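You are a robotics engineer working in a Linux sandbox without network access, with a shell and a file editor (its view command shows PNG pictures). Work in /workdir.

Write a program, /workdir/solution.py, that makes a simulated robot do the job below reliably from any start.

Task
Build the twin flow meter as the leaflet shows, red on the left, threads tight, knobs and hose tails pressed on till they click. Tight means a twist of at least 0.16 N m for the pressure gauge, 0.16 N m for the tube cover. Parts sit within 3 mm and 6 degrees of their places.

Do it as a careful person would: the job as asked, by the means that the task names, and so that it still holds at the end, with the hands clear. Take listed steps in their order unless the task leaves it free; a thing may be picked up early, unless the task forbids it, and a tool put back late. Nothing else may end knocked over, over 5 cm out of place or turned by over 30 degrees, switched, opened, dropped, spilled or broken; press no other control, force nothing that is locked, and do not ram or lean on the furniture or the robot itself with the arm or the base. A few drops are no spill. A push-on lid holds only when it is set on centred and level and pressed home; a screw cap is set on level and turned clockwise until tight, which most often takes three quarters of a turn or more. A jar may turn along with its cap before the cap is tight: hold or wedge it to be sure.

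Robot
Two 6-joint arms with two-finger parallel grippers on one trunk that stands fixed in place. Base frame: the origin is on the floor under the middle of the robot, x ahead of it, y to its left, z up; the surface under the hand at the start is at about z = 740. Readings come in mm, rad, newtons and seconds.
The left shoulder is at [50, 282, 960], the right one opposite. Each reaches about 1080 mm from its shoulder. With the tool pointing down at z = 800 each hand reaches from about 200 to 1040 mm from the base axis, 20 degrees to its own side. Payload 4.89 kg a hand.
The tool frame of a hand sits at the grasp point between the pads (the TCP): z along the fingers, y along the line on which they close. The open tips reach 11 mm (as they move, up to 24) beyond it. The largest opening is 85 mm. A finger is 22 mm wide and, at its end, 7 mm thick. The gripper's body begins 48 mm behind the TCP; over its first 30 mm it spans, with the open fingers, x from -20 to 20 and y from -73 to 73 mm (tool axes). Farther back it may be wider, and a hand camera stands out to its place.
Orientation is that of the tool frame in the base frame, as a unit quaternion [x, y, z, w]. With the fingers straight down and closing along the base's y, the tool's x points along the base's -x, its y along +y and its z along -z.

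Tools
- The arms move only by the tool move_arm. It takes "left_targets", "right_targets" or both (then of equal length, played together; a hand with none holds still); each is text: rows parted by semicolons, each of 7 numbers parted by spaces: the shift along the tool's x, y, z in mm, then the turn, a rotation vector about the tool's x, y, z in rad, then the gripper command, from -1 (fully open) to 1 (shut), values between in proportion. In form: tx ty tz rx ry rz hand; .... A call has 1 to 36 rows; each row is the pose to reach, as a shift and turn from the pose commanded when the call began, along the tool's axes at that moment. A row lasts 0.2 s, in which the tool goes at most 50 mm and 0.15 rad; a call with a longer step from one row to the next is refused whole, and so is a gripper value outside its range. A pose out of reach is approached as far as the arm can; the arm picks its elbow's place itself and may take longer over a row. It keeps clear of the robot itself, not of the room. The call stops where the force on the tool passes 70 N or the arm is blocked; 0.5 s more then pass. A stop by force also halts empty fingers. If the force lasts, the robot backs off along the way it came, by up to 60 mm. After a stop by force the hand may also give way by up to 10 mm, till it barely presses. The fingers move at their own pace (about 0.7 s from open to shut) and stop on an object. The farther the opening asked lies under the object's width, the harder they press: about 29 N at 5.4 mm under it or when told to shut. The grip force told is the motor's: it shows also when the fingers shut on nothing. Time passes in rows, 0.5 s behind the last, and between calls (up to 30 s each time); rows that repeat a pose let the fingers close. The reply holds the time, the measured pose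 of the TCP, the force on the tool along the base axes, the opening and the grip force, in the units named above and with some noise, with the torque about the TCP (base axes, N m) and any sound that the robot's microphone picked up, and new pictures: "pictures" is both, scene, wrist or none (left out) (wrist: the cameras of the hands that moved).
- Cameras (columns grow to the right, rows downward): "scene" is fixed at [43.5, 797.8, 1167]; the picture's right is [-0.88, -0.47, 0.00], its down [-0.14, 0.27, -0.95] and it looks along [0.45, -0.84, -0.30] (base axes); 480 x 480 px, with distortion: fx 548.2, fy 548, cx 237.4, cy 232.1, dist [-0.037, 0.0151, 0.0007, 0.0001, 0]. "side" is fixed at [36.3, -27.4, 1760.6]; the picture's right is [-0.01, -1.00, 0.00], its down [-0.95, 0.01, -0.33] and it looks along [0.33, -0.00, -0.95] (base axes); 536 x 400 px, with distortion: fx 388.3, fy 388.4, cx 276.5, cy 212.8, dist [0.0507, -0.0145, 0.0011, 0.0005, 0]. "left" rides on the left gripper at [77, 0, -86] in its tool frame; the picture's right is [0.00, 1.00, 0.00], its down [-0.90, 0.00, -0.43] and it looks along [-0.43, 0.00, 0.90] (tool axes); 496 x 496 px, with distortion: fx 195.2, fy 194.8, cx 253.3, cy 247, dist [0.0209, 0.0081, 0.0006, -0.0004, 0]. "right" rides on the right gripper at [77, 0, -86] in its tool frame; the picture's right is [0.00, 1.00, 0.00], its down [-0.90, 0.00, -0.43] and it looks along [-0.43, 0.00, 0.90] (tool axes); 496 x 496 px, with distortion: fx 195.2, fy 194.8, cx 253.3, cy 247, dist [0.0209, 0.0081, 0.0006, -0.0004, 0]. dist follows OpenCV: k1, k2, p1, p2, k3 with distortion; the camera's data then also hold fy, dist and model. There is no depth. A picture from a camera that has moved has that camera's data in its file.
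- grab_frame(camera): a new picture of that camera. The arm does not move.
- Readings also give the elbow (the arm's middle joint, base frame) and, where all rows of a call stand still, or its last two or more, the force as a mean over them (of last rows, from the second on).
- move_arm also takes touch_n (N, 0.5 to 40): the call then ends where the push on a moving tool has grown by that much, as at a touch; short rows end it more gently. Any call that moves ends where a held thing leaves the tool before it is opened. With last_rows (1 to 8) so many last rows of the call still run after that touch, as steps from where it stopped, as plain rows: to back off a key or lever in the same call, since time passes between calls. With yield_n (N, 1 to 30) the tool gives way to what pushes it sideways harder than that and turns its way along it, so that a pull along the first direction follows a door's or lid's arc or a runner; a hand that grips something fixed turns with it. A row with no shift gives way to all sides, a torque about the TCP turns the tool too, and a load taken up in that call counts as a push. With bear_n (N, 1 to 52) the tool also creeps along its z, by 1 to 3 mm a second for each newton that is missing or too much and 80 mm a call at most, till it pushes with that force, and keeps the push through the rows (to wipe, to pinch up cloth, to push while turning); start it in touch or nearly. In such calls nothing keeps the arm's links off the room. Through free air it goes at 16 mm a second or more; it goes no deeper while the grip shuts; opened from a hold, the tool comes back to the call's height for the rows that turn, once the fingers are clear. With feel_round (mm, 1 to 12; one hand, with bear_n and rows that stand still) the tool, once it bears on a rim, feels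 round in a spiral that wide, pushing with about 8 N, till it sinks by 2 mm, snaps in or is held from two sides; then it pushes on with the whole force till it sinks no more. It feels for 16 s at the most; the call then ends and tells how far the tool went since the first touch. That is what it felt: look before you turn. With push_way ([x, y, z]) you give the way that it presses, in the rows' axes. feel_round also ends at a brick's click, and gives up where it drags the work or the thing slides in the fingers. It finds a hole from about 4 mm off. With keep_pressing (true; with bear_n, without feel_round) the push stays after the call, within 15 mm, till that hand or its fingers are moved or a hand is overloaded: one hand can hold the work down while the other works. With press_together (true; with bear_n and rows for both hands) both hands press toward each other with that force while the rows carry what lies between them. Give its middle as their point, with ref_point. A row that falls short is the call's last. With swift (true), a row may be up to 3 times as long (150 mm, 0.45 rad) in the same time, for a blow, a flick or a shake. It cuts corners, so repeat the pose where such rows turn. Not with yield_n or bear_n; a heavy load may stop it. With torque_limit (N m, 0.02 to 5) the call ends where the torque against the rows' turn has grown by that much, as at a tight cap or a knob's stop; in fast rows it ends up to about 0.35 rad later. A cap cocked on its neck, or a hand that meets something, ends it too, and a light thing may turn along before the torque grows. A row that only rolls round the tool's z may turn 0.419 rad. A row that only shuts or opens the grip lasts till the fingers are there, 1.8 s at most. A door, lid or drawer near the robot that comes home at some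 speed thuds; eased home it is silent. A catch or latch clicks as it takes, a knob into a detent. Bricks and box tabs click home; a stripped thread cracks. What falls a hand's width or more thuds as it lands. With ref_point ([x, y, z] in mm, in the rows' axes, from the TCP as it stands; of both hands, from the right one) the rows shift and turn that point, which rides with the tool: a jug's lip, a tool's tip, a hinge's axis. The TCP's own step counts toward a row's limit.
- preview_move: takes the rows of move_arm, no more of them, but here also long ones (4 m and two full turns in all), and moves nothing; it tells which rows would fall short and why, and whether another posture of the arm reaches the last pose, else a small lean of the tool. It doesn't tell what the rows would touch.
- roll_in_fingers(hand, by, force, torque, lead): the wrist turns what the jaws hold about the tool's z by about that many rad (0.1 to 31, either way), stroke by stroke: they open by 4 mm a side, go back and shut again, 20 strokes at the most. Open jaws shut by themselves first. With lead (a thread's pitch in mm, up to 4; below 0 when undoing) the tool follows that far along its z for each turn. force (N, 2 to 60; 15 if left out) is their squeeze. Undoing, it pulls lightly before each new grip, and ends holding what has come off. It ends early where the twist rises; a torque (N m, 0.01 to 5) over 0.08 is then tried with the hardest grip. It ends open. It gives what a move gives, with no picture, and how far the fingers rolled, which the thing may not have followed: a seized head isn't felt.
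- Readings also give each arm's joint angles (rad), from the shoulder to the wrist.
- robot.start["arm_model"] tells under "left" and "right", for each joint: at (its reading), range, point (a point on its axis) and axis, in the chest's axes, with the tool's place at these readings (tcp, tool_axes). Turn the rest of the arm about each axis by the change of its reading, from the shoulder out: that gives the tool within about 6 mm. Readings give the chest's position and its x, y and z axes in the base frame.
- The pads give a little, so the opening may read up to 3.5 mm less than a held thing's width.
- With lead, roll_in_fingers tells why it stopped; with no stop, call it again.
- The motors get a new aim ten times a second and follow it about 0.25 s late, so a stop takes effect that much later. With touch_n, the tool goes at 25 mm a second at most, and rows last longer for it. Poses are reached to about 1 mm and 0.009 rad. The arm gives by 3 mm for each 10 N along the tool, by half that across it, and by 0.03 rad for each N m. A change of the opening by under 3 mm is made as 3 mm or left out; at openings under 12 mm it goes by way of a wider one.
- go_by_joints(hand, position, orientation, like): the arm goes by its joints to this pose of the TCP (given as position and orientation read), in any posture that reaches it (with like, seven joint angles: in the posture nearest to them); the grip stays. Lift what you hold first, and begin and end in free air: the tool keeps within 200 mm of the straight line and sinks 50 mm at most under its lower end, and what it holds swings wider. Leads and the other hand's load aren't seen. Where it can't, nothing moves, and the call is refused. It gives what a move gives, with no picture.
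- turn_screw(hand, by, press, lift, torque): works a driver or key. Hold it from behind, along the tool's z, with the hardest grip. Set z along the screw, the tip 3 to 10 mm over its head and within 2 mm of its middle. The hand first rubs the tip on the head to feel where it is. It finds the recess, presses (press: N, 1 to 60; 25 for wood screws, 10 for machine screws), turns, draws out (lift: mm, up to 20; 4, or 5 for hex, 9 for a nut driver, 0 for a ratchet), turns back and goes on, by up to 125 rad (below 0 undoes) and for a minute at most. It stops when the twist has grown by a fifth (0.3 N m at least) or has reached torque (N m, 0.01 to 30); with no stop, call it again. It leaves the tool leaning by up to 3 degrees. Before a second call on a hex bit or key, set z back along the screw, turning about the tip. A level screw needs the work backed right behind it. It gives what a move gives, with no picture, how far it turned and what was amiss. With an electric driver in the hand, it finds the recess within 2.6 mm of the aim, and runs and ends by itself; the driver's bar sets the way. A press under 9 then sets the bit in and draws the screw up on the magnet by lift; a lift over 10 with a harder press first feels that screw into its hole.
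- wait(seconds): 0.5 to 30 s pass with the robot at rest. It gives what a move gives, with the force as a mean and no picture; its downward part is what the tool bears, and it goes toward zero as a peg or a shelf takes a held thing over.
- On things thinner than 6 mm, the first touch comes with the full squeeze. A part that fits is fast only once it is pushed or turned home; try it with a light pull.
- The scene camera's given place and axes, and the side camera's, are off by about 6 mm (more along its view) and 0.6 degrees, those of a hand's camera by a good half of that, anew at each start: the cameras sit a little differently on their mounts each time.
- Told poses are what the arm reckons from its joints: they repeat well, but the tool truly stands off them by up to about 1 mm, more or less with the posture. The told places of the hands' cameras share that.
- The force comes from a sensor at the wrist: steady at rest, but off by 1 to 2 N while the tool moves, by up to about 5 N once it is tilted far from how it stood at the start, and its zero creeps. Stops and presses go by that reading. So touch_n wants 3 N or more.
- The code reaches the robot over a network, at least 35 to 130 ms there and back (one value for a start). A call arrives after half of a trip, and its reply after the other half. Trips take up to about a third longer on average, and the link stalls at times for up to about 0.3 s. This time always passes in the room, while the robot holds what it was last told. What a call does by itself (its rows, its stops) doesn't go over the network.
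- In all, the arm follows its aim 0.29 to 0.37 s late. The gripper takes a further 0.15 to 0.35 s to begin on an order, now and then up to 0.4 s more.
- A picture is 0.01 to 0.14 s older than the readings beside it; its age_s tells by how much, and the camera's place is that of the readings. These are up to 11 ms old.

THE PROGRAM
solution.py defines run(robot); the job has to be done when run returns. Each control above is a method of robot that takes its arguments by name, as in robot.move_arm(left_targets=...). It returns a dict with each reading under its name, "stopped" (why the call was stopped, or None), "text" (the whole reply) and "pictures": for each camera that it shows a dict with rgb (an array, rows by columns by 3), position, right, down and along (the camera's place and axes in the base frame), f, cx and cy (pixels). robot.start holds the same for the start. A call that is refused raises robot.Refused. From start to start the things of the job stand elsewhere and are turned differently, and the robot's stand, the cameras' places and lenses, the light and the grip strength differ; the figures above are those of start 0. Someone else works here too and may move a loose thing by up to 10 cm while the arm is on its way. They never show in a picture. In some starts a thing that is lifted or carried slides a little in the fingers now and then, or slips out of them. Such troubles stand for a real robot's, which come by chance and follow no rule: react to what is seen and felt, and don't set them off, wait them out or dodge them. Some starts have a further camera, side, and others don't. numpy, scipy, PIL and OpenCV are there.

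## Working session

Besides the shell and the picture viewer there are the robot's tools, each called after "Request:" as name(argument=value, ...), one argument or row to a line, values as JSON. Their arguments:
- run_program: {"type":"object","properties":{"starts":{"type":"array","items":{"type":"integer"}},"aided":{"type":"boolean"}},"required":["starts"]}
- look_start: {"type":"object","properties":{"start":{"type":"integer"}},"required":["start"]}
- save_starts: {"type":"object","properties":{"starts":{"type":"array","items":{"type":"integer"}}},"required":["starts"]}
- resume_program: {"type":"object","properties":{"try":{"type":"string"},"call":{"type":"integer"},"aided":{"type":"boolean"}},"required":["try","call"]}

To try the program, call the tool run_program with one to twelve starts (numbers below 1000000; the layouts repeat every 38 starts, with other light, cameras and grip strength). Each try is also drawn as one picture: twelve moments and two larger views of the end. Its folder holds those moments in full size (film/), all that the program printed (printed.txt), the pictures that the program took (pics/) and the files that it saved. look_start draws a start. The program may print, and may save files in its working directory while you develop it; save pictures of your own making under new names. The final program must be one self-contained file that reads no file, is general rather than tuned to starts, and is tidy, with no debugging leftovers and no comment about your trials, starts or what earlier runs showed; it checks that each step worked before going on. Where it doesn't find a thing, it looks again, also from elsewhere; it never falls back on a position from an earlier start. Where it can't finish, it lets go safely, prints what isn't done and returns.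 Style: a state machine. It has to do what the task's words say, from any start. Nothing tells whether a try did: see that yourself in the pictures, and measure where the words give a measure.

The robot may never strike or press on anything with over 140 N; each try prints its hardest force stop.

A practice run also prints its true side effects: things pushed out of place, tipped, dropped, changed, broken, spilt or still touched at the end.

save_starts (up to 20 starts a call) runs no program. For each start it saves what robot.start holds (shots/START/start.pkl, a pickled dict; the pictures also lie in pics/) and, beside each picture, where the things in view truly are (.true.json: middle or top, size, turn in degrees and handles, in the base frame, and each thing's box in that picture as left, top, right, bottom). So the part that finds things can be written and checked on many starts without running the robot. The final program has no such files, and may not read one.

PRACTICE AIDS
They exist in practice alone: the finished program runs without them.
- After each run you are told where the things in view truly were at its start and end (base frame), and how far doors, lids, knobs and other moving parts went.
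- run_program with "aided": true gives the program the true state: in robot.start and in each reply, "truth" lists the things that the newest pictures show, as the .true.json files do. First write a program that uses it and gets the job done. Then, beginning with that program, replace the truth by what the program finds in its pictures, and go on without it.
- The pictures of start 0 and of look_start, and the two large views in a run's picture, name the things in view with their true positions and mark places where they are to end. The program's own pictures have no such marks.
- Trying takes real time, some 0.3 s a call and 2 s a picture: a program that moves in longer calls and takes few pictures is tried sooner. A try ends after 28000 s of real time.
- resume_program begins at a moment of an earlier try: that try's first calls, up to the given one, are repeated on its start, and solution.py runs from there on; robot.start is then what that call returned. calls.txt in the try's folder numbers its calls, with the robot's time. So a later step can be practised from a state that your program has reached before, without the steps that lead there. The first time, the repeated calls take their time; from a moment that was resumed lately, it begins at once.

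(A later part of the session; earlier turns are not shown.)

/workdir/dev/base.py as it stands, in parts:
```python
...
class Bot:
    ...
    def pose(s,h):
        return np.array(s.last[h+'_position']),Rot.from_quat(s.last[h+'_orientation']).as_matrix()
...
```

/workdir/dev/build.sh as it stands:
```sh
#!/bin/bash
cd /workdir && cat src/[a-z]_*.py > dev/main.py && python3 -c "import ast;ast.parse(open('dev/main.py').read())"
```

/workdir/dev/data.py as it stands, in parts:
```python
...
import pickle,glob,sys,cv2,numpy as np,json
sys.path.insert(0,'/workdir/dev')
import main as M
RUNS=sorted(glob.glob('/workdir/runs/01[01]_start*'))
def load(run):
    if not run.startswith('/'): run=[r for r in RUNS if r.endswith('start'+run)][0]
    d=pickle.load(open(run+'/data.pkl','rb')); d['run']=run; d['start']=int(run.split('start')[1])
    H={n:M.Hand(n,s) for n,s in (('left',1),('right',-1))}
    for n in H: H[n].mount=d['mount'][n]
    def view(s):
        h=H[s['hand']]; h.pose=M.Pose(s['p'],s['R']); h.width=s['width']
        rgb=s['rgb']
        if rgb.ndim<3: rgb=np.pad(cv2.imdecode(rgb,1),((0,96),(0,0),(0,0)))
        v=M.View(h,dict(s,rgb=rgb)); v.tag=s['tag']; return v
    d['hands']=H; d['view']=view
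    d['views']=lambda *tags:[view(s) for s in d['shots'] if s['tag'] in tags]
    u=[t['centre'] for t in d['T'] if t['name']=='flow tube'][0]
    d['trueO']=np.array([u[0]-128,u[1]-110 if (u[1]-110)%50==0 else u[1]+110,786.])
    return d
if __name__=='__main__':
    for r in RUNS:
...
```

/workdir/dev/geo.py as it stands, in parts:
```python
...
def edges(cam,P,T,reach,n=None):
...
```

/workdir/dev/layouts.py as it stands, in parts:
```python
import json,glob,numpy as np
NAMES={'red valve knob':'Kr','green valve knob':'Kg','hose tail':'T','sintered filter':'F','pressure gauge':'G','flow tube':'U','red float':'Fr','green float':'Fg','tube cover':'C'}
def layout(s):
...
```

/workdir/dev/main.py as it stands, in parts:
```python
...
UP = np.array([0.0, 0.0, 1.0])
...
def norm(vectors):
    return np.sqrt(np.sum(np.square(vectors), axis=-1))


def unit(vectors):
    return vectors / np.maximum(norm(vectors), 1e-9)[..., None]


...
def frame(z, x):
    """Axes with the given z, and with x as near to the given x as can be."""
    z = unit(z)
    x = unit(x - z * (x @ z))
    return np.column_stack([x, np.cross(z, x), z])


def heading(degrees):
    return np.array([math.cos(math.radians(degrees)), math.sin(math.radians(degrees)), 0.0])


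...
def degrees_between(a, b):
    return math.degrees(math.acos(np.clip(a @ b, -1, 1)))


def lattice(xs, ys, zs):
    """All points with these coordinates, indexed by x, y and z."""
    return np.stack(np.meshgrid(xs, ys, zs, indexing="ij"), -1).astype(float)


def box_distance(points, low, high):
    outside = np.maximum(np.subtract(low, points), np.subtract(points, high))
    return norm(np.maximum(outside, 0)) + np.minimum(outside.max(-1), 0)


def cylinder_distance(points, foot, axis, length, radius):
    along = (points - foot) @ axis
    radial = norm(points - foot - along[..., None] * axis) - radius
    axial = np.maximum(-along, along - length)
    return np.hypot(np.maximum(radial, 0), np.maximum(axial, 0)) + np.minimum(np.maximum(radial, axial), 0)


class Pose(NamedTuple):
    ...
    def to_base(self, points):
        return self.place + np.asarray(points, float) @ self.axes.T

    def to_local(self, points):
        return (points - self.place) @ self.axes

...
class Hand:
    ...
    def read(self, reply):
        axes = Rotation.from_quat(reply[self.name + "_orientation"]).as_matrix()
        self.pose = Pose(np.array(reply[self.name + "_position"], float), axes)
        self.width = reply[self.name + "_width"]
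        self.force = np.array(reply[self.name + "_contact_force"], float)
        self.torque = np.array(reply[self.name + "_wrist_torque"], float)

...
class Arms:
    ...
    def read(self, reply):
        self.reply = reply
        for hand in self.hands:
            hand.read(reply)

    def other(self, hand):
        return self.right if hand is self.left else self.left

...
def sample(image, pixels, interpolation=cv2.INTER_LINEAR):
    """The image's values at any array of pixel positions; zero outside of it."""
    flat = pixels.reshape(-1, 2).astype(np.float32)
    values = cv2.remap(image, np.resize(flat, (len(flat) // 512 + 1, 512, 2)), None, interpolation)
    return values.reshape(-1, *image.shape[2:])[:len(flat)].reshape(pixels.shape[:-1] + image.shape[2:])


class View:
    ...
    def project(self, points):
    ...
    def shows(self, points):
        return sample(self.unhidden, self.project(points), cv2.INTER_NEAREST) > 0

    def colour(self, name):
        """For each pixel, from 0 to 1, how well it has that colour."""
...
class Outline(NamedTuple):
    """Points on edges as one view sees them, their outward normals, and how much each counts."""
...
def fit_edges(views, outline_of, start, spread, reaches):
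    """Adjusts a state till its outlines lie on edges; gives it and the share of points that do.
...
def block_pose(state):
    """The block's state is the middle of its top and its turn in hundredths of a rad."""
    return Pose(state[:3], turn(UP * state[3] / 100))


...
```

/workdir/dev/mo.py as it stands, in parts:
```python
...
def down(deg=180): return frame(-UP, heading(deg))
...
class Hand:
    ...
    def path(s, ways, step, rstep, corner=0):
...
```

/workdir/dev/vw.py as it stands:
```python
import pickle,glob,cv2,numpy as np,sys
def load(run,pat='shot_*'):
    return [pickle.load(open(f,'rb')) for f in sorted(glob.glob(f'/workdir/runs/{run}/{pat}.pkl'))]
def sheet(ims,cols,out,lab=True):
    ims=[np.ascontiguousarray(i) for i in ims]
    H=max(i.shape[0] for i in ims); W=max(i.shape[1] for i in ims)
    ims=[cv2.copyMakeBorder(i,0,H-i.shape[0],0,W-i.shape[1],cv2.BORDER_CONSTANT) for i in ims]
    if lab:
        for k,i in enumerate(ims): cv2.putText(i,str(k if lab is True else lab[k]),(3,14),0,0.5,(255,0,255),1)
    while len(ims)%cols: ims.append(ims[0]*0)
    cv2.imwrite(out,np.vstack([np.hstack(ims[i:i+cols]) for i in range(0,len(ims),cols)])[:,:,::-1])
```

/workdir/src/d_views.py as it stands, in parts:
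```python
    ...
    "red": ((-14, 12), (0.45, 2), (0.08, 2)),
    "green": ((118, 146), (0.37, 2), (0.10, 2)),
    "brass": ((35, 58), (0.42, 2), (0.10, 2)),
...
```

View /tmp/a.png

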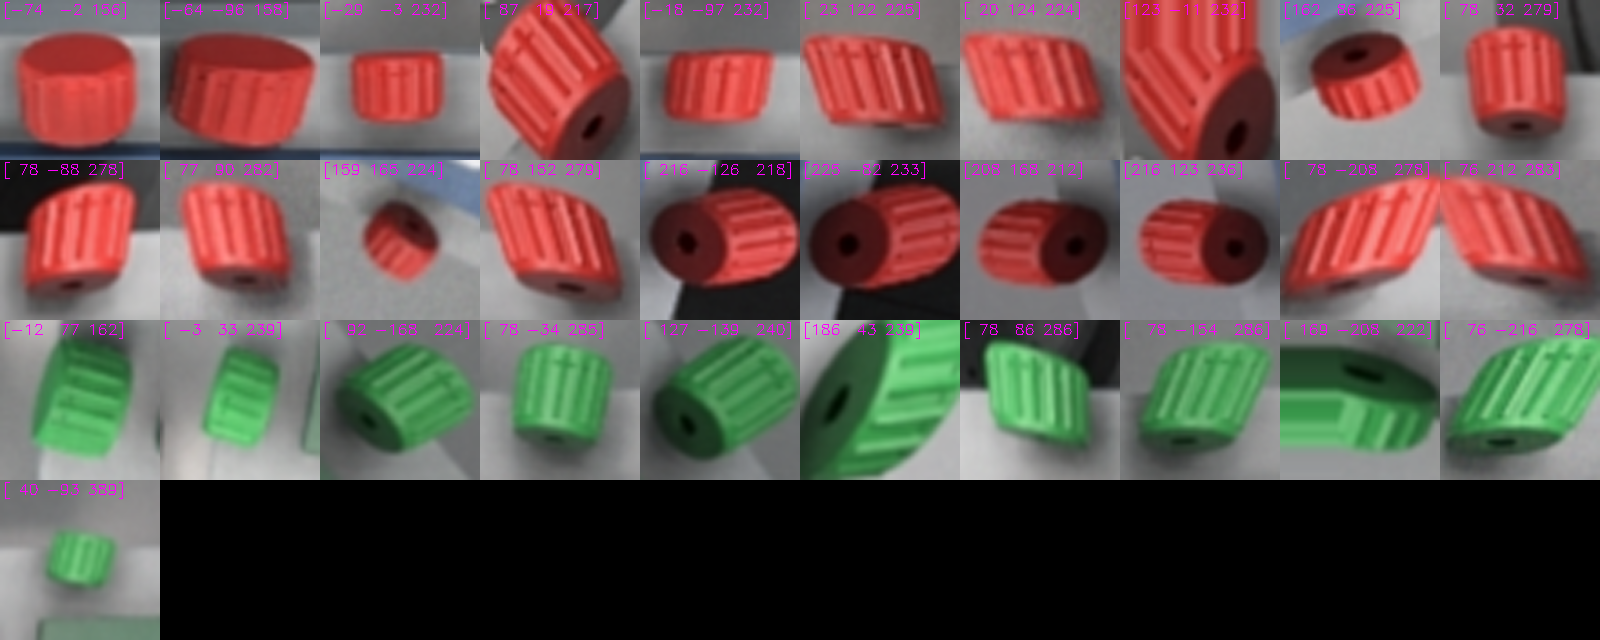

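```bash
cd /workdir && cat > src/b_kit.py <<'E'
# --------------------------------------------------------------------------
# The kit: shapes of the parts and of the block
# --------------------------------------------------------------------------

class Piece(NamedTuple):
    """A round section of a part, from low to high along its axis, with the roundings of its two rims."""
    low: float
    high: float
    radius: float
    colour: str
    roundings: tuple = (0.5, 0.5)


@dataclass(eq=False)
class Kind:
    """A sort of part. Heights run along its axis from the end that goes down."""
    name: str
    pieces: list
    marker: int              # the piece by whose colour it is spotted
    end_grip: float          # height of the finger tips when it is held from its top
    side_grips: tuple        # heights of the pads' middle when it is held from the side to be passed on
    most_lean: float         # degrees by which it may lean and still be taken from its top

    def __post_init__(self):
        self.length = max(piece.high for piece in self.pieces)
        self.widest = max(self.pieces, key=lambda piece: piece.radius)
        self.radius = self.widest.radius
        rows = [row for piece in self.pieces for row in self.outline_rows(piece)]
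        self.template = np.array([numbers for numbers, _ in rows], np.float32).T
        colours = np.array([colour for _, colour in rows])
        self.colours = tuple((name, colours == name) for name in np.unique(colours))

    def outline_rows(self, piece):
        """Rows of height, radius, rounding, end, spread and flare; see silhouette()."""
        span = piece.high - piece.low
        heights = np.linspace(piece.low + 3, piece.high - 3, min(round(span / 4), 9))
        rows = [(height, piece.radius, 0, 0, 0, side) for height in heights for side in (-1, 1)]
        for end, height, rounding in zip((-1, 1), piece[:2], piece.roundings):
            if any(other.low < height + end * 0.1 < other.high and other.radius > piece.radius - 1.5
                   and other.colour != "clear" and span > 1 for other in self.pieces):
                continue
            rim = (height - end * rounding, piece.radius, rounding, end)
            rows += [(*rim, math.tan(angle), 0) for angle in np.linspace(-1, 1, 3 + int(piece.radius / 3))]
            rows += [(*rim, 2 * side, side) for side in (-1, 1)]
        return [(row, piece.colour) for row in rows]

    def width(self, low, high):
        """The largest diameter between two heights."""
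        return 2 * max(piece.radius for piece in self.pieces if piece.low < high and piece.high > low)


def knob(colour):
    return Kind(colour + " knob", [Piece(0, 18, 13.3, colour, (1.5, 1.5))], 0, 5, (-4.5,), 40)


def flow_float(colour):
    return Kind(colour + " float", [Piece(0, 18, 5.1, colour, (2.5, 2.5))], 0, 9, (-3.5,), 15)


RED_KNOB, GREEN_KNOB = knob("red"), knob("green")
RED_FLOAT, GREEN_FLOAT = flow_float("red"), flow_float("green")
FILTER = Kind("filter", [Piece(0, 18, 5.3, "bronze", (2.5, 0.3))], 0, 9, (-3.5,), 15)
TAIL = Kind("hose tail", [Piece(0, 14.5, 4.9, "brass", (1.5, 0)), Piece(14.5, 24.5, 8.7, "brass"),
                          Piece(24.5, 46, 3.8, "brass")], 1, 28, (14, 10), 20)
GAUGE = Kind("gauge", [Piece(0, 10, 5.7, "brass"), Piece(10, 20, 8.7, "brass"), Piece(20, 41.7, 25, "dark"),
                       Piece(41.7, 42, 23.5, "white", (0, 0))], 3, 23, (8,), 50)
TUBE = Kind("flow tube", [Piece(0, 22, 9, "white"), Piece(22, 85, 9, "clear")], 0, 62, (30, 15, 45), 15)
COVER = Kind("tube cover", [Piece(0, 15, 19.5, "dark", (1, 1)), Piece(15, 103, 18, "clear", (0, 6))],
             0, 75, (45, 30, 58), 15)


@dataclass(eq=False)
class Part:
    """A part at its foot and axis: in the base frame, or in the tool frame while it is held."""
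    kind: Kind
    foot: np.ndarray
    axis: np.ndarray
    quality: float = 1.0

    def at(self, height):
        return self.foot + np.multiply.outer(height, self.axis)

    @property
    def middle(self):
        return self.at(self.kind.length / 2)

    @property
    def lean(self):
        return degrees_between(self.axis, UP)

    def flipped(self):
        return Part(self.kind, self.at(self.kind.length), -self.axis, self.quality)

    def held_in(self, pose):
        return Part(self.kind, pose.to_local(self.foot), self.axis @ pose.axes, self.quality)

    def carried_to(self, pose):
        return Part(self.kind, pose.to_base(self.foot), pose.axes @ self.axis, self.quality)

    def distance(self, points):
        return np.min([cylinder_distance(points, self.at(piece.low), self.axis, piece.high - piece.low, piece.radius)
                       for piece in self.kind.pieces], axis=0)

    def extent(self):
        """Heights of its lowest and highest point."""
        rims = [self.at(height)[2] + side * piece.radius * norm(self.axis[:2])
                for piece in self.kind.pieces for height in piece[:2] for side in (-1, 1)]
        return min(rims), max(rims)


# The block's frame has its origin in the middle of its top, x toward the inlet and y to the left.
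BLOCK_HEIGHT, MAT_HEIGHT = 36.0, 10.0
BLOCK_BOXES = [((-47.5, -105, -36), (47.5, 105, 0)), ((47.5, -9, -28), (68, 9, -8))]
FITTINGS = [(20, 0, 30, 11)] + [(x, side * y, height, radius) for side in (1, -1) for x, y, height, radius in
                                ((24, 66, 12, 14), (-28, 88, 16.5, 9.5), (-28, 45, 8, 10), (-28, 45, 21, 3.5))]


def block_distance(block, points):
    local = block.to_local(points)
    boxes = [box_distance(local, low, high) for low, high in BLOCK_BOXES]
    posts = [cylinder_distance(local, np.array([x, y, 0]), UP, height, radius) for x, y, height, radius in FITTINGS]
    return np.min(boxes + posts, axis=0)


E
cat > src/e_parts.py <<'E'
# --------------------------------------------------------------------------
# Finding the parts
# --------------------------------------------------------------------------

def silhouette(kind, foot, axis, eye):
    """Outline points of one or many poses of a part, their outward normals, and which are not behind itself.

    A point lies on a flank (end 0, flare to either side) or on the rounded rim at the low or high end
    (end -1 or 1), where the spread places it along the rim and a flare turns it into the corner.
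    """
    height, radius, rounding, end, spread, flare = kind.template
    along = np.sum((eye - foot) * axis, -1, keepdims=True)
    toward = eye - foot - along * axis
    off_axis = np.maximum(norm(toward), 1)[..., None]
    basis = np.stack([axis, toward / off_axis, np.cross(axis, toward / off_axis)], -2)
    rise = along - height
    reach = np.hypot(rise, off_axis)
    sideways = spread * abs(rise) / reach + flare
    perspective = (abs(flare) * radius / np.maximum(off_axis, radius))
    normals = unit(np.stack([end * off_axis / reach, perspective - end * rise / reach, sideways], -1))
    points = unit(normals * np.float32([0, 1, 1])) * (radius - rounding)[:, None] + normals * rounding[:, None]
    points[..., 0] += height
    low, high, widest = kind.widest[:3]
    exit_height = height + (np.sqrt(np.maximum(widest ** 2 - points[..., 2] ** 2, 0)) - points[..., 1]) * rise / off_axis
    behind = (radius < widest) & (np.maximum(height, exit_height) > low + 0.5) & (np.minimum(height, exit_height) < high - 0.5)
    behind |= (off_axis < radius) & (end * rise <= 0)
    return foot[..., None, :] + points @ basis, normals @ basis, ~behind


def part_outline(part, view):
    points, normals, seen = silhouette(part.kind, part.foot, part.axis, view.place)
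    return Outline(points, normals, 1.0 * seen * view.shows(points), part.kind.colours)


def likeness(kind, feet, axes, views, margin):
    """For many poses, from 0 to 1: the right colour just inside the outline and another just outside."""
    total, count = 0, 0
    for view in views:
        points, normals, seen = silhouette(kind, np.float32(feet), np.float32(axes), np.float32(view.place))
        step = np.float32(margin * norm(feet[0] - view.place) / view.focal[0])
        inner = view.project(points - normals * np.minimum(step, 0.7 * kind.template[1])[:, None])
        outer = view.project(points + normals * step)
        seen = seen * sample(view.unhidden, outer, cv2.INTER_NEAREST)
        contrast = norm(sample(view.image, inner) - sample(view.image, outer))
        for name, which in kind.colours:
            if name == "clear":
                fit = np.minimum(contrast[:, which] / 25, 1)
            else:
                inside, outside = (sample(view.colour(name), pixels[:, which]) for pixels in (inner, outer))
                fit = inside * np.minimum(contrast[:, which] / 45, 1) * (1 - 0.6 * outside)
            total = total + np.sum(fit * seen[:, which], 1)
        count = count + seen.sum(1)
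    return total / np.maximum(count, 0.3 * len(views) * kind.template.shape[1])


def nearest_views(views, point, count):
    return sorted((view for view in views if view.shows(point)), key=lambda view: norm(view.place - point))[:count]


RESTING_AXES = np.array([UP] * 8 + [heading(degrees) for degrees in range(0, 360, 12)] +
                        [unit(heading(degrees) + 1.4 * UP) for degrees in range(0, 360, 30)])


def search_pose(kind, spot, views, axes=RESTING_AXES, reach=5.0):
    """Breeds poses with the marker piece near a spot, and gives the one that is most like the pictures."""
    random = np.random.default_rng(0)
    marker = np.mean(kind.pieces[kind.marker][:2])
    axes = np.resize(axes, (400, 3))
    spots = np.resize(spot, axes.shape)
    for scale in (1, 0.7, 0.5, 0.35, 0.25, 0.18, 0.12, 0.08):
        spots = np.vstack([spots[:8], spots + random.normal(0, scale * reach, spots.shape)])
        axes = unit(np.vstack([axes[:8], axes + random.normal(0, min(scale, 0.4) * 10 / kind.length, axes.shape)]))
        scores = likeness(kind, spots - marker * axes, axes, views, 1.2 + 1.8 * scale)
        best = np.resize(np.argsort(-scores)[:round(6 + 24 * scale)], 120)
        spots, axes = spots[best], axes[best]
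    return Part(kind, spots[0] - marker * axes[0], axes[0], scores.max())


def fit_part(part, views, shift=(3, 3, 3), tilt=(15, 15), axes=np.eye(3), reaches=(3, 2, 1.5, 1.5)):
    """Fits a part to edges. It may shift along the given axes by some mm, and tilt by some hundredths of a rad."""
    ways = frame(part.axis, axes[:, np.argmin(abs(part.axis @ axes) * [0.5, 1, 1])])[:, :2]

    def posed(state):
        axis = unit(part.axis + ways @ state[3:] / 100)
        return Part(part.kind, part.middle + axes @ state[:3] - axis * part.kind.length / 2, axis)

    state, _ = fit_edges(views, lambda state, view: part_outline(posed(state), view), np.zeros(5), (*shift, *tilt), reaches)
    fitted = posed(state)
    fitted.quality = likeness(part.kind, fitted.foot[None], fitted.axis[None], views, 1.4)[0]
    return fitted


def colour_spots(views, grid, allowed, kind, count, votes):
    """The places in a grid that most views show as a blob of the kind's colour and size."""
    piece = kind.pieces[kind.marker]
    if piece.colour not in votes:
        votes[piece.colour] = sum(sample(view.colour(piece.colour), pixels) * weight for view, pixels, weight in votes["views"])
    size = 0.6 * piece.radius / (grid[1, 0, 0, 0] - grid[0, 0, 0, 0])
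    heat = ndimage.gaussian_filter(votes[piece.colour], (size, size, 1))
    heat = (heat - 0.7 * ndimage.gaussian_filter(heat, (2 * size, 2 * size, 0))) * allowed
    peaks = (heat == ndimage.maximum_filter(heat, (5, 5, 11))) & (heat > 0.02)
    return grid[peaks][np.argsort(-heat[peaks])[:count]]


E
bash dev/build.sh
cat > dev/t_find.py <<'E'
import sys,time; sys.path.insert(0,'/workdir/dev')
from data import *; from main import *
from vw import sheet
K={'red valve knob':RED_KNOB,'green valve knob':GREEN_KNOB,'hose tail':TAIL,'sintered filter':FILTER,'pressure gauge':GAUGE,'flow tube':TUBE,'red float':RED_FLOAT,'green float':GREEN_FLOAT,'tube cover':COVER}
def crop(p,v,size=160):
    o=part_outline(p,v); px=v.project(o.points); c=(px.min(0)+px.max(0))/2; w=max(np.ptp(px,axis=0).max()*0.75,14); k=size/(2*w)
    A=np.array([[k,0,size/2-k*c[0]],[0,k,size/2-k*c[1]]]); im=cv2.warpAffine(np.clip(v.image,0,255).astype(np.uint8),A,(size,size),flags=cv2.INTER_CUBIC)
    for q,wt in zip(px,o.weights):
        if wt>0: cv2.circle(im,tuple(np.round(A@[*q,1]).astype(int)),1,(255,0,255),-1)
    return im
def run(r):
    d=load(r); O=d['trueO']; V=d['views']('survey','roll'); t0=time.process_time()
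    grid=np.float32(O+lattice(np.arange(-130,171,3),np.arange(-360,361,3),np.arange(-43,15,3)))
    block=block_pose(np.array([*O,0])); allowed=block_distance(block,grid*np.float32([1,1,0])+[0,0,770])>3
    px=[(v,v.project(grid)) for v in V]; w=[sample(v.unhidden,p,cv2.INTER_NEAREST)/np.sum(np.square(grid-np.float32(v.place)),-1)**2 for v,p in px]; W=sum(w)+1e-15
    votes={'views':[(v,p,x/W) for (v,p),x in zip(px,w)]}; out=[]; t1=time.process_time(); ims=[];lab=[]
    for name,kind in K.items():
        T=[t for t in d['parts'] if t['name']==name]; found=[]
        for i,s in enumerate(colour_spots(V,grid,allowed,kind,4+3*len(T),votes)):
            vs=nearest_views(V,s,4)
            if len(vs)<2: continue
            p=search_pose(kind,s,vs); q=p.quality; p=fit_part(p,vs); p.q0=q; p.i=i; p.vs=vs; found.append(p)
        found.sort(key=lambda p:-p.quality); txt=''
        for t in T:
            c=np.array(t['centre']); near=[p for p in found if norm(p.middle-c)<12]
            if near: p=near[0]; e=norm(p.middle-c); dl=abs(p.lean-t['tilt']); txt+=' [%.2f #%d e%.1f l%.0f]'%(p.quality,p.i,e,dl); ims.append(crop(p,p.vs[0])); lab.append('%d %.2f'%(d['start'],p.quality))
            else: txt+=' [MISS]'
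        bad=[p for p in found if all(norm(p.middle-t['centre'])>=12 for t in T)]
        if bad: txt+=' x%.2f%s'%(bad[0].quality,(bad[0].middle-O).round().astype(int).tolist())
        out.append(kind.name.replace(' ','')[:6]+txt)
    return d['start'],round(t1-t0,1),round(time.process_time()-t1,1),out,ims,lab
if __name__=='__main__':
    from multiprocessing import Pool
    cv2.setNumThreads(1)
    R=Pool(2).map(run,sys.argv[1:] or RUNS)
    for r in R: print(*r[:3]); print('   '+'\n   '.join(r[3]))
    sheet(sum((r[4] for r in R),[])[:96],12,'/tmp/a.png',sum((r[5] for r in R),[]))
E
OMP_NUM_THREADS=1 OPENBLAS_NUM_THREADS=1 python3 dev/t_find.py 5 6 31 32
```

```text
5 0.9 6.5
   redkno [0.98 #0 e1.5 l9] x0.41[61, -342, 42]
   greenk [0.90 #0 e1.3 l4] x0.22[-42, -18, -31]
   hoseta [0.68 #1 e1.7 l5] [0.66 #3 e2.9 l11] x0.59[-31, 314, -24]
   filter [0.78 #0 e0.7 l2] x0.36[92, 162, -1]
   gauge [0.54 #0 e3.1 l3] x0.27[37, -360, 9]
   flowtu [0.77 #1 e1.4 l1] [0.78 #0 e1.7 l1] x0.69[15, 218, -41]
   redflo [1.00 #0 e1.9 l1] x0.76[-108, -134, -30]
   greenf [0.72 #0 e11.1 l35] x0.48[-33, 248, -32]
   tubeco [0.65 #2 e1.5 l2] [MISS] x0.55[44, -364, 63]
6 0.8 6.3
   redkno [0.99 #0 e1.6 l3] x0.47[60, -337, 44]
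   greenk [0.83 #0 e2.1 l9] x0.24[-39, -16, -24]
   hoseta [0.71 #1 e5.3 l82] [0.54 #4 e6.3 l85] x0.60[-34, 320, -16]
   filter [0.77 #0 e1.5 l3] x0.30[47, 311, -18]
   gauge [MISS] x0.59[-155, 362, 7]
   flowtu [0.76 #0 e0.5 l4] [0.74 #1 e1.3 l3] x0.68[-88, 247, 14]
   redflo [0.97 #0 e1.3 l5] x0.58[-88, -82, -30]
   greenf [0.99 #0 e0.6 l1] x0.53[2, 151, -22]
   tubeco [0.71 #3 e2.0 l2] [0.79 #1 e1.0 l2] x0.57[45, -358, 64]
31 0.7 6.1
   redkno [0.94 #0 e1.5 l2] x0.34[62, -340, 40]
   greenk [0.94 #0 e1.4 l3] x0.22[-42, -19, -28]
   hoseta [0.65 #2 e0.8 l0] [0.65 #3 e1.9 l1] x0.55[-33, 313, -23]
   filter [0.84 #0 e1.7 l8] x0.24[45, 308, -11]
   gauge [0.57 #6 e1.8 l3] x0.28[38, -359, 7]
   flowtu [0.82 #1 e5.7 l10] [0.77 #0 e1.3 l1] x0.66[-77, 271, 54]
   redflo [0.52 #3 e2.8 l9] x0.57[-25, -144, -35]
   greenf [0.71 #0 e2.4 l32] x0.56[-28, 196, -22]
   tubeco [0.63 #2 e2.4 l3] [MISS] x0.56[5, -374, 61]
32 0.7 6.4
   redkno [0.94 #0 e1.7 l4] x0.39[57, -336, 45]
   greenk [0.95 #0 e1.0 l3] x0.35[-99, 119, -40]
   hoseta [0.69 #3 e0.4 l0] [0.78 #2 e2.0 l0] x0.58[-34, 314, -24]
   filter [0.99 #0 e1.9 l9] x0.50[-96, -151, -9]
   gauge [0.53 #0 e2.0 l3] x0.27[35, -357, 10]
   flowtu [0.78 #0 e4.3 l3] [0.81 #1 e0.8 l2] x0.68[-86, -265, 26]
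   redflo [0.85 #0 e1.7 l1] x0.58[-88, -45, -32]
   greenf [1.00 #0 e1.1 l13] x0.53[0, 174, -20]
   tubeco [MISS] [0.79 #1 e1.4 l3] x0.55[42, -367, 59]
```

View /tmp/a.png

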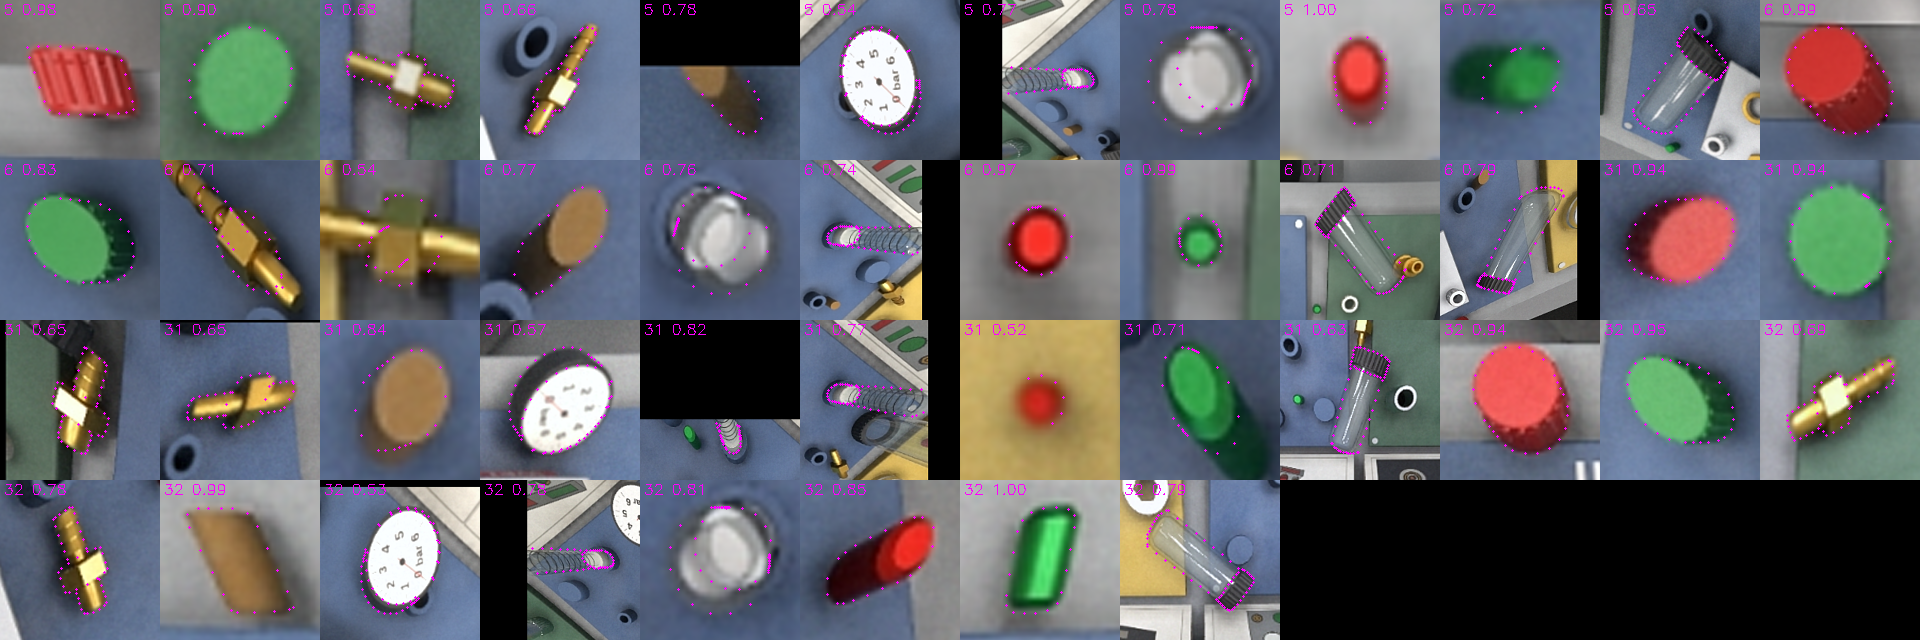

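```bash
cd /workdir && python3 - <<'E'
s=open('src/e_parts.py').read()
s=s.replace('''    """Outline points of one or many poses of a part, their outward normals, and which are not behind itself.
''','''    """Outline points of one or many poses of a part, their outward normals, and how much of each is seen.
''')
s=s.replace("    return foot[..., None, :] + points @ basis, normals @ basis, ~behind","    return foot[..., None, :] + points @ basis, normals @ basis, ~behind * np.maximum(abs(end), off_axis / reach)")
s=s.replace("1.0 * seen * view.shows","seen * view.shows")
a=s.index("def likeness"); b=s.index("def nearest_views")
s=s[:a]+'''def likeness(kind, feet, axes, views, margin):
    """For many poses: the evidence along their outlines, and its mean from 0 to 1.

    An outline is borne out where the right colour lies just inside of it and another just outside.
    """
    totals, counts = np.zeros((2, len(kind.colours), len(feet)))
    for view in views:
        points, normals, seen = silhouette(kind, np.float32(feet), np.float32(axes), np.float32(view.place))
        step = np.float32(margin * norm(feet[0] - view.place) / view.focal[0])
        inner = view.project(points - normals * np.minimum(step, 0.7 * kind.template[1])[:, None])
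        outer = view.project(points + normals * step)
        seen = seen * sample(view.unhidden, outer, cv2.INTER_NEAREST)
        around = sample(view.image, outer)
        change = sample(view.image, inner) - around
        for index, (name, which) in enumerate(kind.colours):
            if name == "clear":
                veil = CLEAR_TINT - around[:, which]
                along = np.sum(change[:, which] * unit(veil), -1)
                stray = norm(change[:, which] - np.clip(along, 0, 0.6 * norm(veil))[..., None] * unit(veil))
                fit = np.clip(along / (4 + 0.12 * norm(veil)), 0, 1) / (1 + (stray / 15) ** 2)
            else:
                inside, outside = (sample(view.colour(name), pixels[:, which]) for pixels in (inner, outer))
                fit = inside * np.minimum(norm(change[:, which]) / 45, 1) * (1 - 0.6 * outside)
            totals[index] += np.sum(fit * seen[:, which], 1)
            counts[index] += seen[:, which].sum(1)
    marker = [name for name, _ in kind.colours].index(kind.pieces[kind.marker].colour)
    quality = np.sqrt(totals.sum(0) / (counts.sum(0) + 3) * totals[marker] / (counts[marker] + 3))
    return (quality - 0.2) * np.sqrt(counts.sum(0)), quality


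'''+s[b:]
a=s.index("def search_pose"); b=s.index("def fit_part")
s=s[:a]+'''def search_pose(kind, spot, views, floor, axes=RESTING_AXES, reach=5.0):
    """Breeds poses with the marker piece near a spot and the lowest point within the floor's range of heights."""
    random = np.random.default_rng(0)
    marker = np.mean(kind.pieces[kind.marker][:2])
    rims = np.array([(height - marker, piece.radius) for piece in kind.pieces for height in piece[:2]])
    axes = np.resize(axes, (400, 3))
    spots = np.resize(spot, axes.shape)
    for scale in (1, 0.7, 0.5, 0.35, 0.25, 0.18, 0.12, 0.08):
        spots = np.vstack([spots[:8], spots + random.normal(0, scale * reach, spots.shape)])
        axes = unit(np.vstack([axes[:8], axes + random.normal(0, min(scale, 0.4) * 10 / kind.length, axes.shape)]))
        under = np.min(np.column_stack([axes[:, 2], -norm(axes[:, :2])]) @ rims.T, 1)
        spots[:, 2] = np.clip(spots[:, 2] + under, *floor) - under
        evidence, quality = likeness(kind, spots - marker * axes, axes, views, 1.2 + 1.8 * scale)
        best = np.resize(np.argsort(-evidence)[:round(6 + 24 * scale)], 120)
        spots, axes = spots[best], axes[best]
    return Part(kind, spots[0] - marker * axes[0], axes[0], quality[best[0]])


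'''+s[b:]
s=s.replace("views, 1.4)[0]","views, 1.4)[1][0]")
s=s.replace("def silhouette(","CLEAR_TINT = np.float32([150, 170, 175])\n\n\ndef silhouette(",1)
open('src/e_parts.py','w').write(s)
s=open('src/d_views.py').read()
s=s.replace('"green": ((118, 146), (0.37, 2), (0.10, 2))','"green": ((118, 158), (0.39, 2), (0.10, 2))')
open('src/d_views.py','w').write(s)
s=open('dev/t_find.py').read()
s=s.replace("search_pose(kind,s,vs)","search_pose(kind,s,vs,(739,755))").replace("nearest_views(V,s,4)","nearest_views(V,s,5)").replace("4+3*len(T)","(4+3*len(T))*(2 if kind in(COVER,GAUGE) else 1)")
open('dev/t_find.py','w').write(s)
E
bash dev/build.sh; export OMP_NUM_THREADS=1 OPENBLAS_NUM_THREADS=1; python3 dev/t_find.py 5 6 31 32
```

```text
5 0.9 10.5
   redkno [0.92 #0 e1.6 l5] x0.24[181, -81, -23]
   greenk [0.87 #0 e0.9 l3] x0.20[-41, -18, -31]
   hoseta [0.69 #1 e0.7 l1] [0.70 #3 e1.6 l0] x0.60[-35, 313, -20]
   filter [0.68 #0 e0.8 l3] x0.31[45, 312, -21]
   gauge [0.73 #0 e3.0 l4] x0.28[45, -360, -10]
   flowtu [0.56 #1 e5.6 l11] [MISS] x0.57[122, -97, 3]
   redflo [0.96 #0 e2.0 l0] x0.75[-108, -134, -29]
   greenf [0.75 #0 e1.3 l4] x0.47[-36, 248, -35]
   tubeco [0.47 #2 e4.4 l6] [0.34 #15 e8.9 l9] x0.34[144, 260, -15]
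6 0.9 10.1
   redkno [0.97 #0 e1.5 l3] x0.27[-35, 20, -16]
   greenk [0.92 #0 e0.8 l3] x0.22[3, 214, -34]
   hoseta [0.73 #1 e1.4 l8] [0.62 #4 e1.5 l2] x0.63[-34, 319, -12]
   filter [0.66 #0 e1.8 l2] x0.34[47, 311, -20]
   gauge [0.74 #11 e1.8 l4] x0.53[-158, -314, -1]
   flowtu [0.55 #0 e4.3 l10] [MISS] x0.55[124, -97, 6]
   redflo [0.93 #0 e1.4 l1] x0.56[-88, -82, -30]
   greenf [0.95 #0 e0.7 l1] x0.47[1, 152, -21]
   tubeco [0.63 #3 e1.8 l2] [0.65 #1 e2.5 l3] x0.36[106, -35, -12]
31 0.7 10.2
   redkno [0.94 #0 e1.5 l5] x0.32[181, -81, -21]
   greenk [0.96 #0 e1.5 l2] x0.23[116, 138, -26]
   hoseta [0.66 #2 e0.8 l1] [0.59 #3 e1.7 l8] x0.60[-32, 313, -23]
   filter [0.73 #0 e2.4 l6] x0.25[139, -247, -26]
   gauge [0.68 #6 e1.9 l3] x0.30[-126, 232, -13]
   flowtu [MISS] [MISS] x0.56[119, 95, 4]
   redflo [0.51 #3 e3.5 l10] x0.52[-16, -153, -22]
   greenf [0.80 #0 e1.8 l4] x0.55[-22, 183, -31]
   tubeco [0.49 #2 e1.4 l2] [0.35 #14 e4.8 l6] x0.36[143, 255, -11]
32 0.7 10.4
   redkno [0.92 #0 e1.1 l1] x0.25[179, -79, -21]
   greenk [0.96 #0 e1.3 l6] x0.31[-100, 117, -35]
   hoseta [0.71 #3 e0.5 l2] [0.76 #2 e1.7 l1] x0.58[-34, 314, -25]
   filter [0.93 #2 e2.3 l12] x0.33[43, 313, -20]
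   gauge [0.74 #0 e2.1 l4] x0.30[72, -363, -8]
   flowtu [0.55 #0 e4.3 l11] [0.57 #1 e5.3 l12] x0.45[-125, -307, -14]
   redflo [0.79 #0 e1.6 l2] x0.55[-90, -53, -32]
   greenf [0.96 #0 e1.3 l5] x0.54[-10, 163, -31]
   tubeco [0.41 #10 e2.8 l1] [0.57 #1 e3.7 l5] x0.31[-16, 372, 20]
```

```bash
cd /workdir && cat > /tmp/s.py <<'E'
import sys; sys.path.insert(0,'/workdir/dev')
from t_find import *
ims=[];lab=[]
for r in ('5','153'):
    d=load(r); O=d['trueO']; V=d['views']('survey','roll')
    for kind,xy in ((TUBE,(128,110)),(COVER,(120,-175))):
        p=Part(kind,O+[*xy,-36.3],UP)
        for v in nearest_views(V,p.at(8),6):
            ims.append(crop(p,v,320)); lab.append('%.2f'%likeness(kind,p.foot[None],p.axis[None],[v],1.4)[1][0])
sheet(ims,6,'/tmp/a.png',lab)
E
python3 /tmp/s.py
```

```text
(no output)
```

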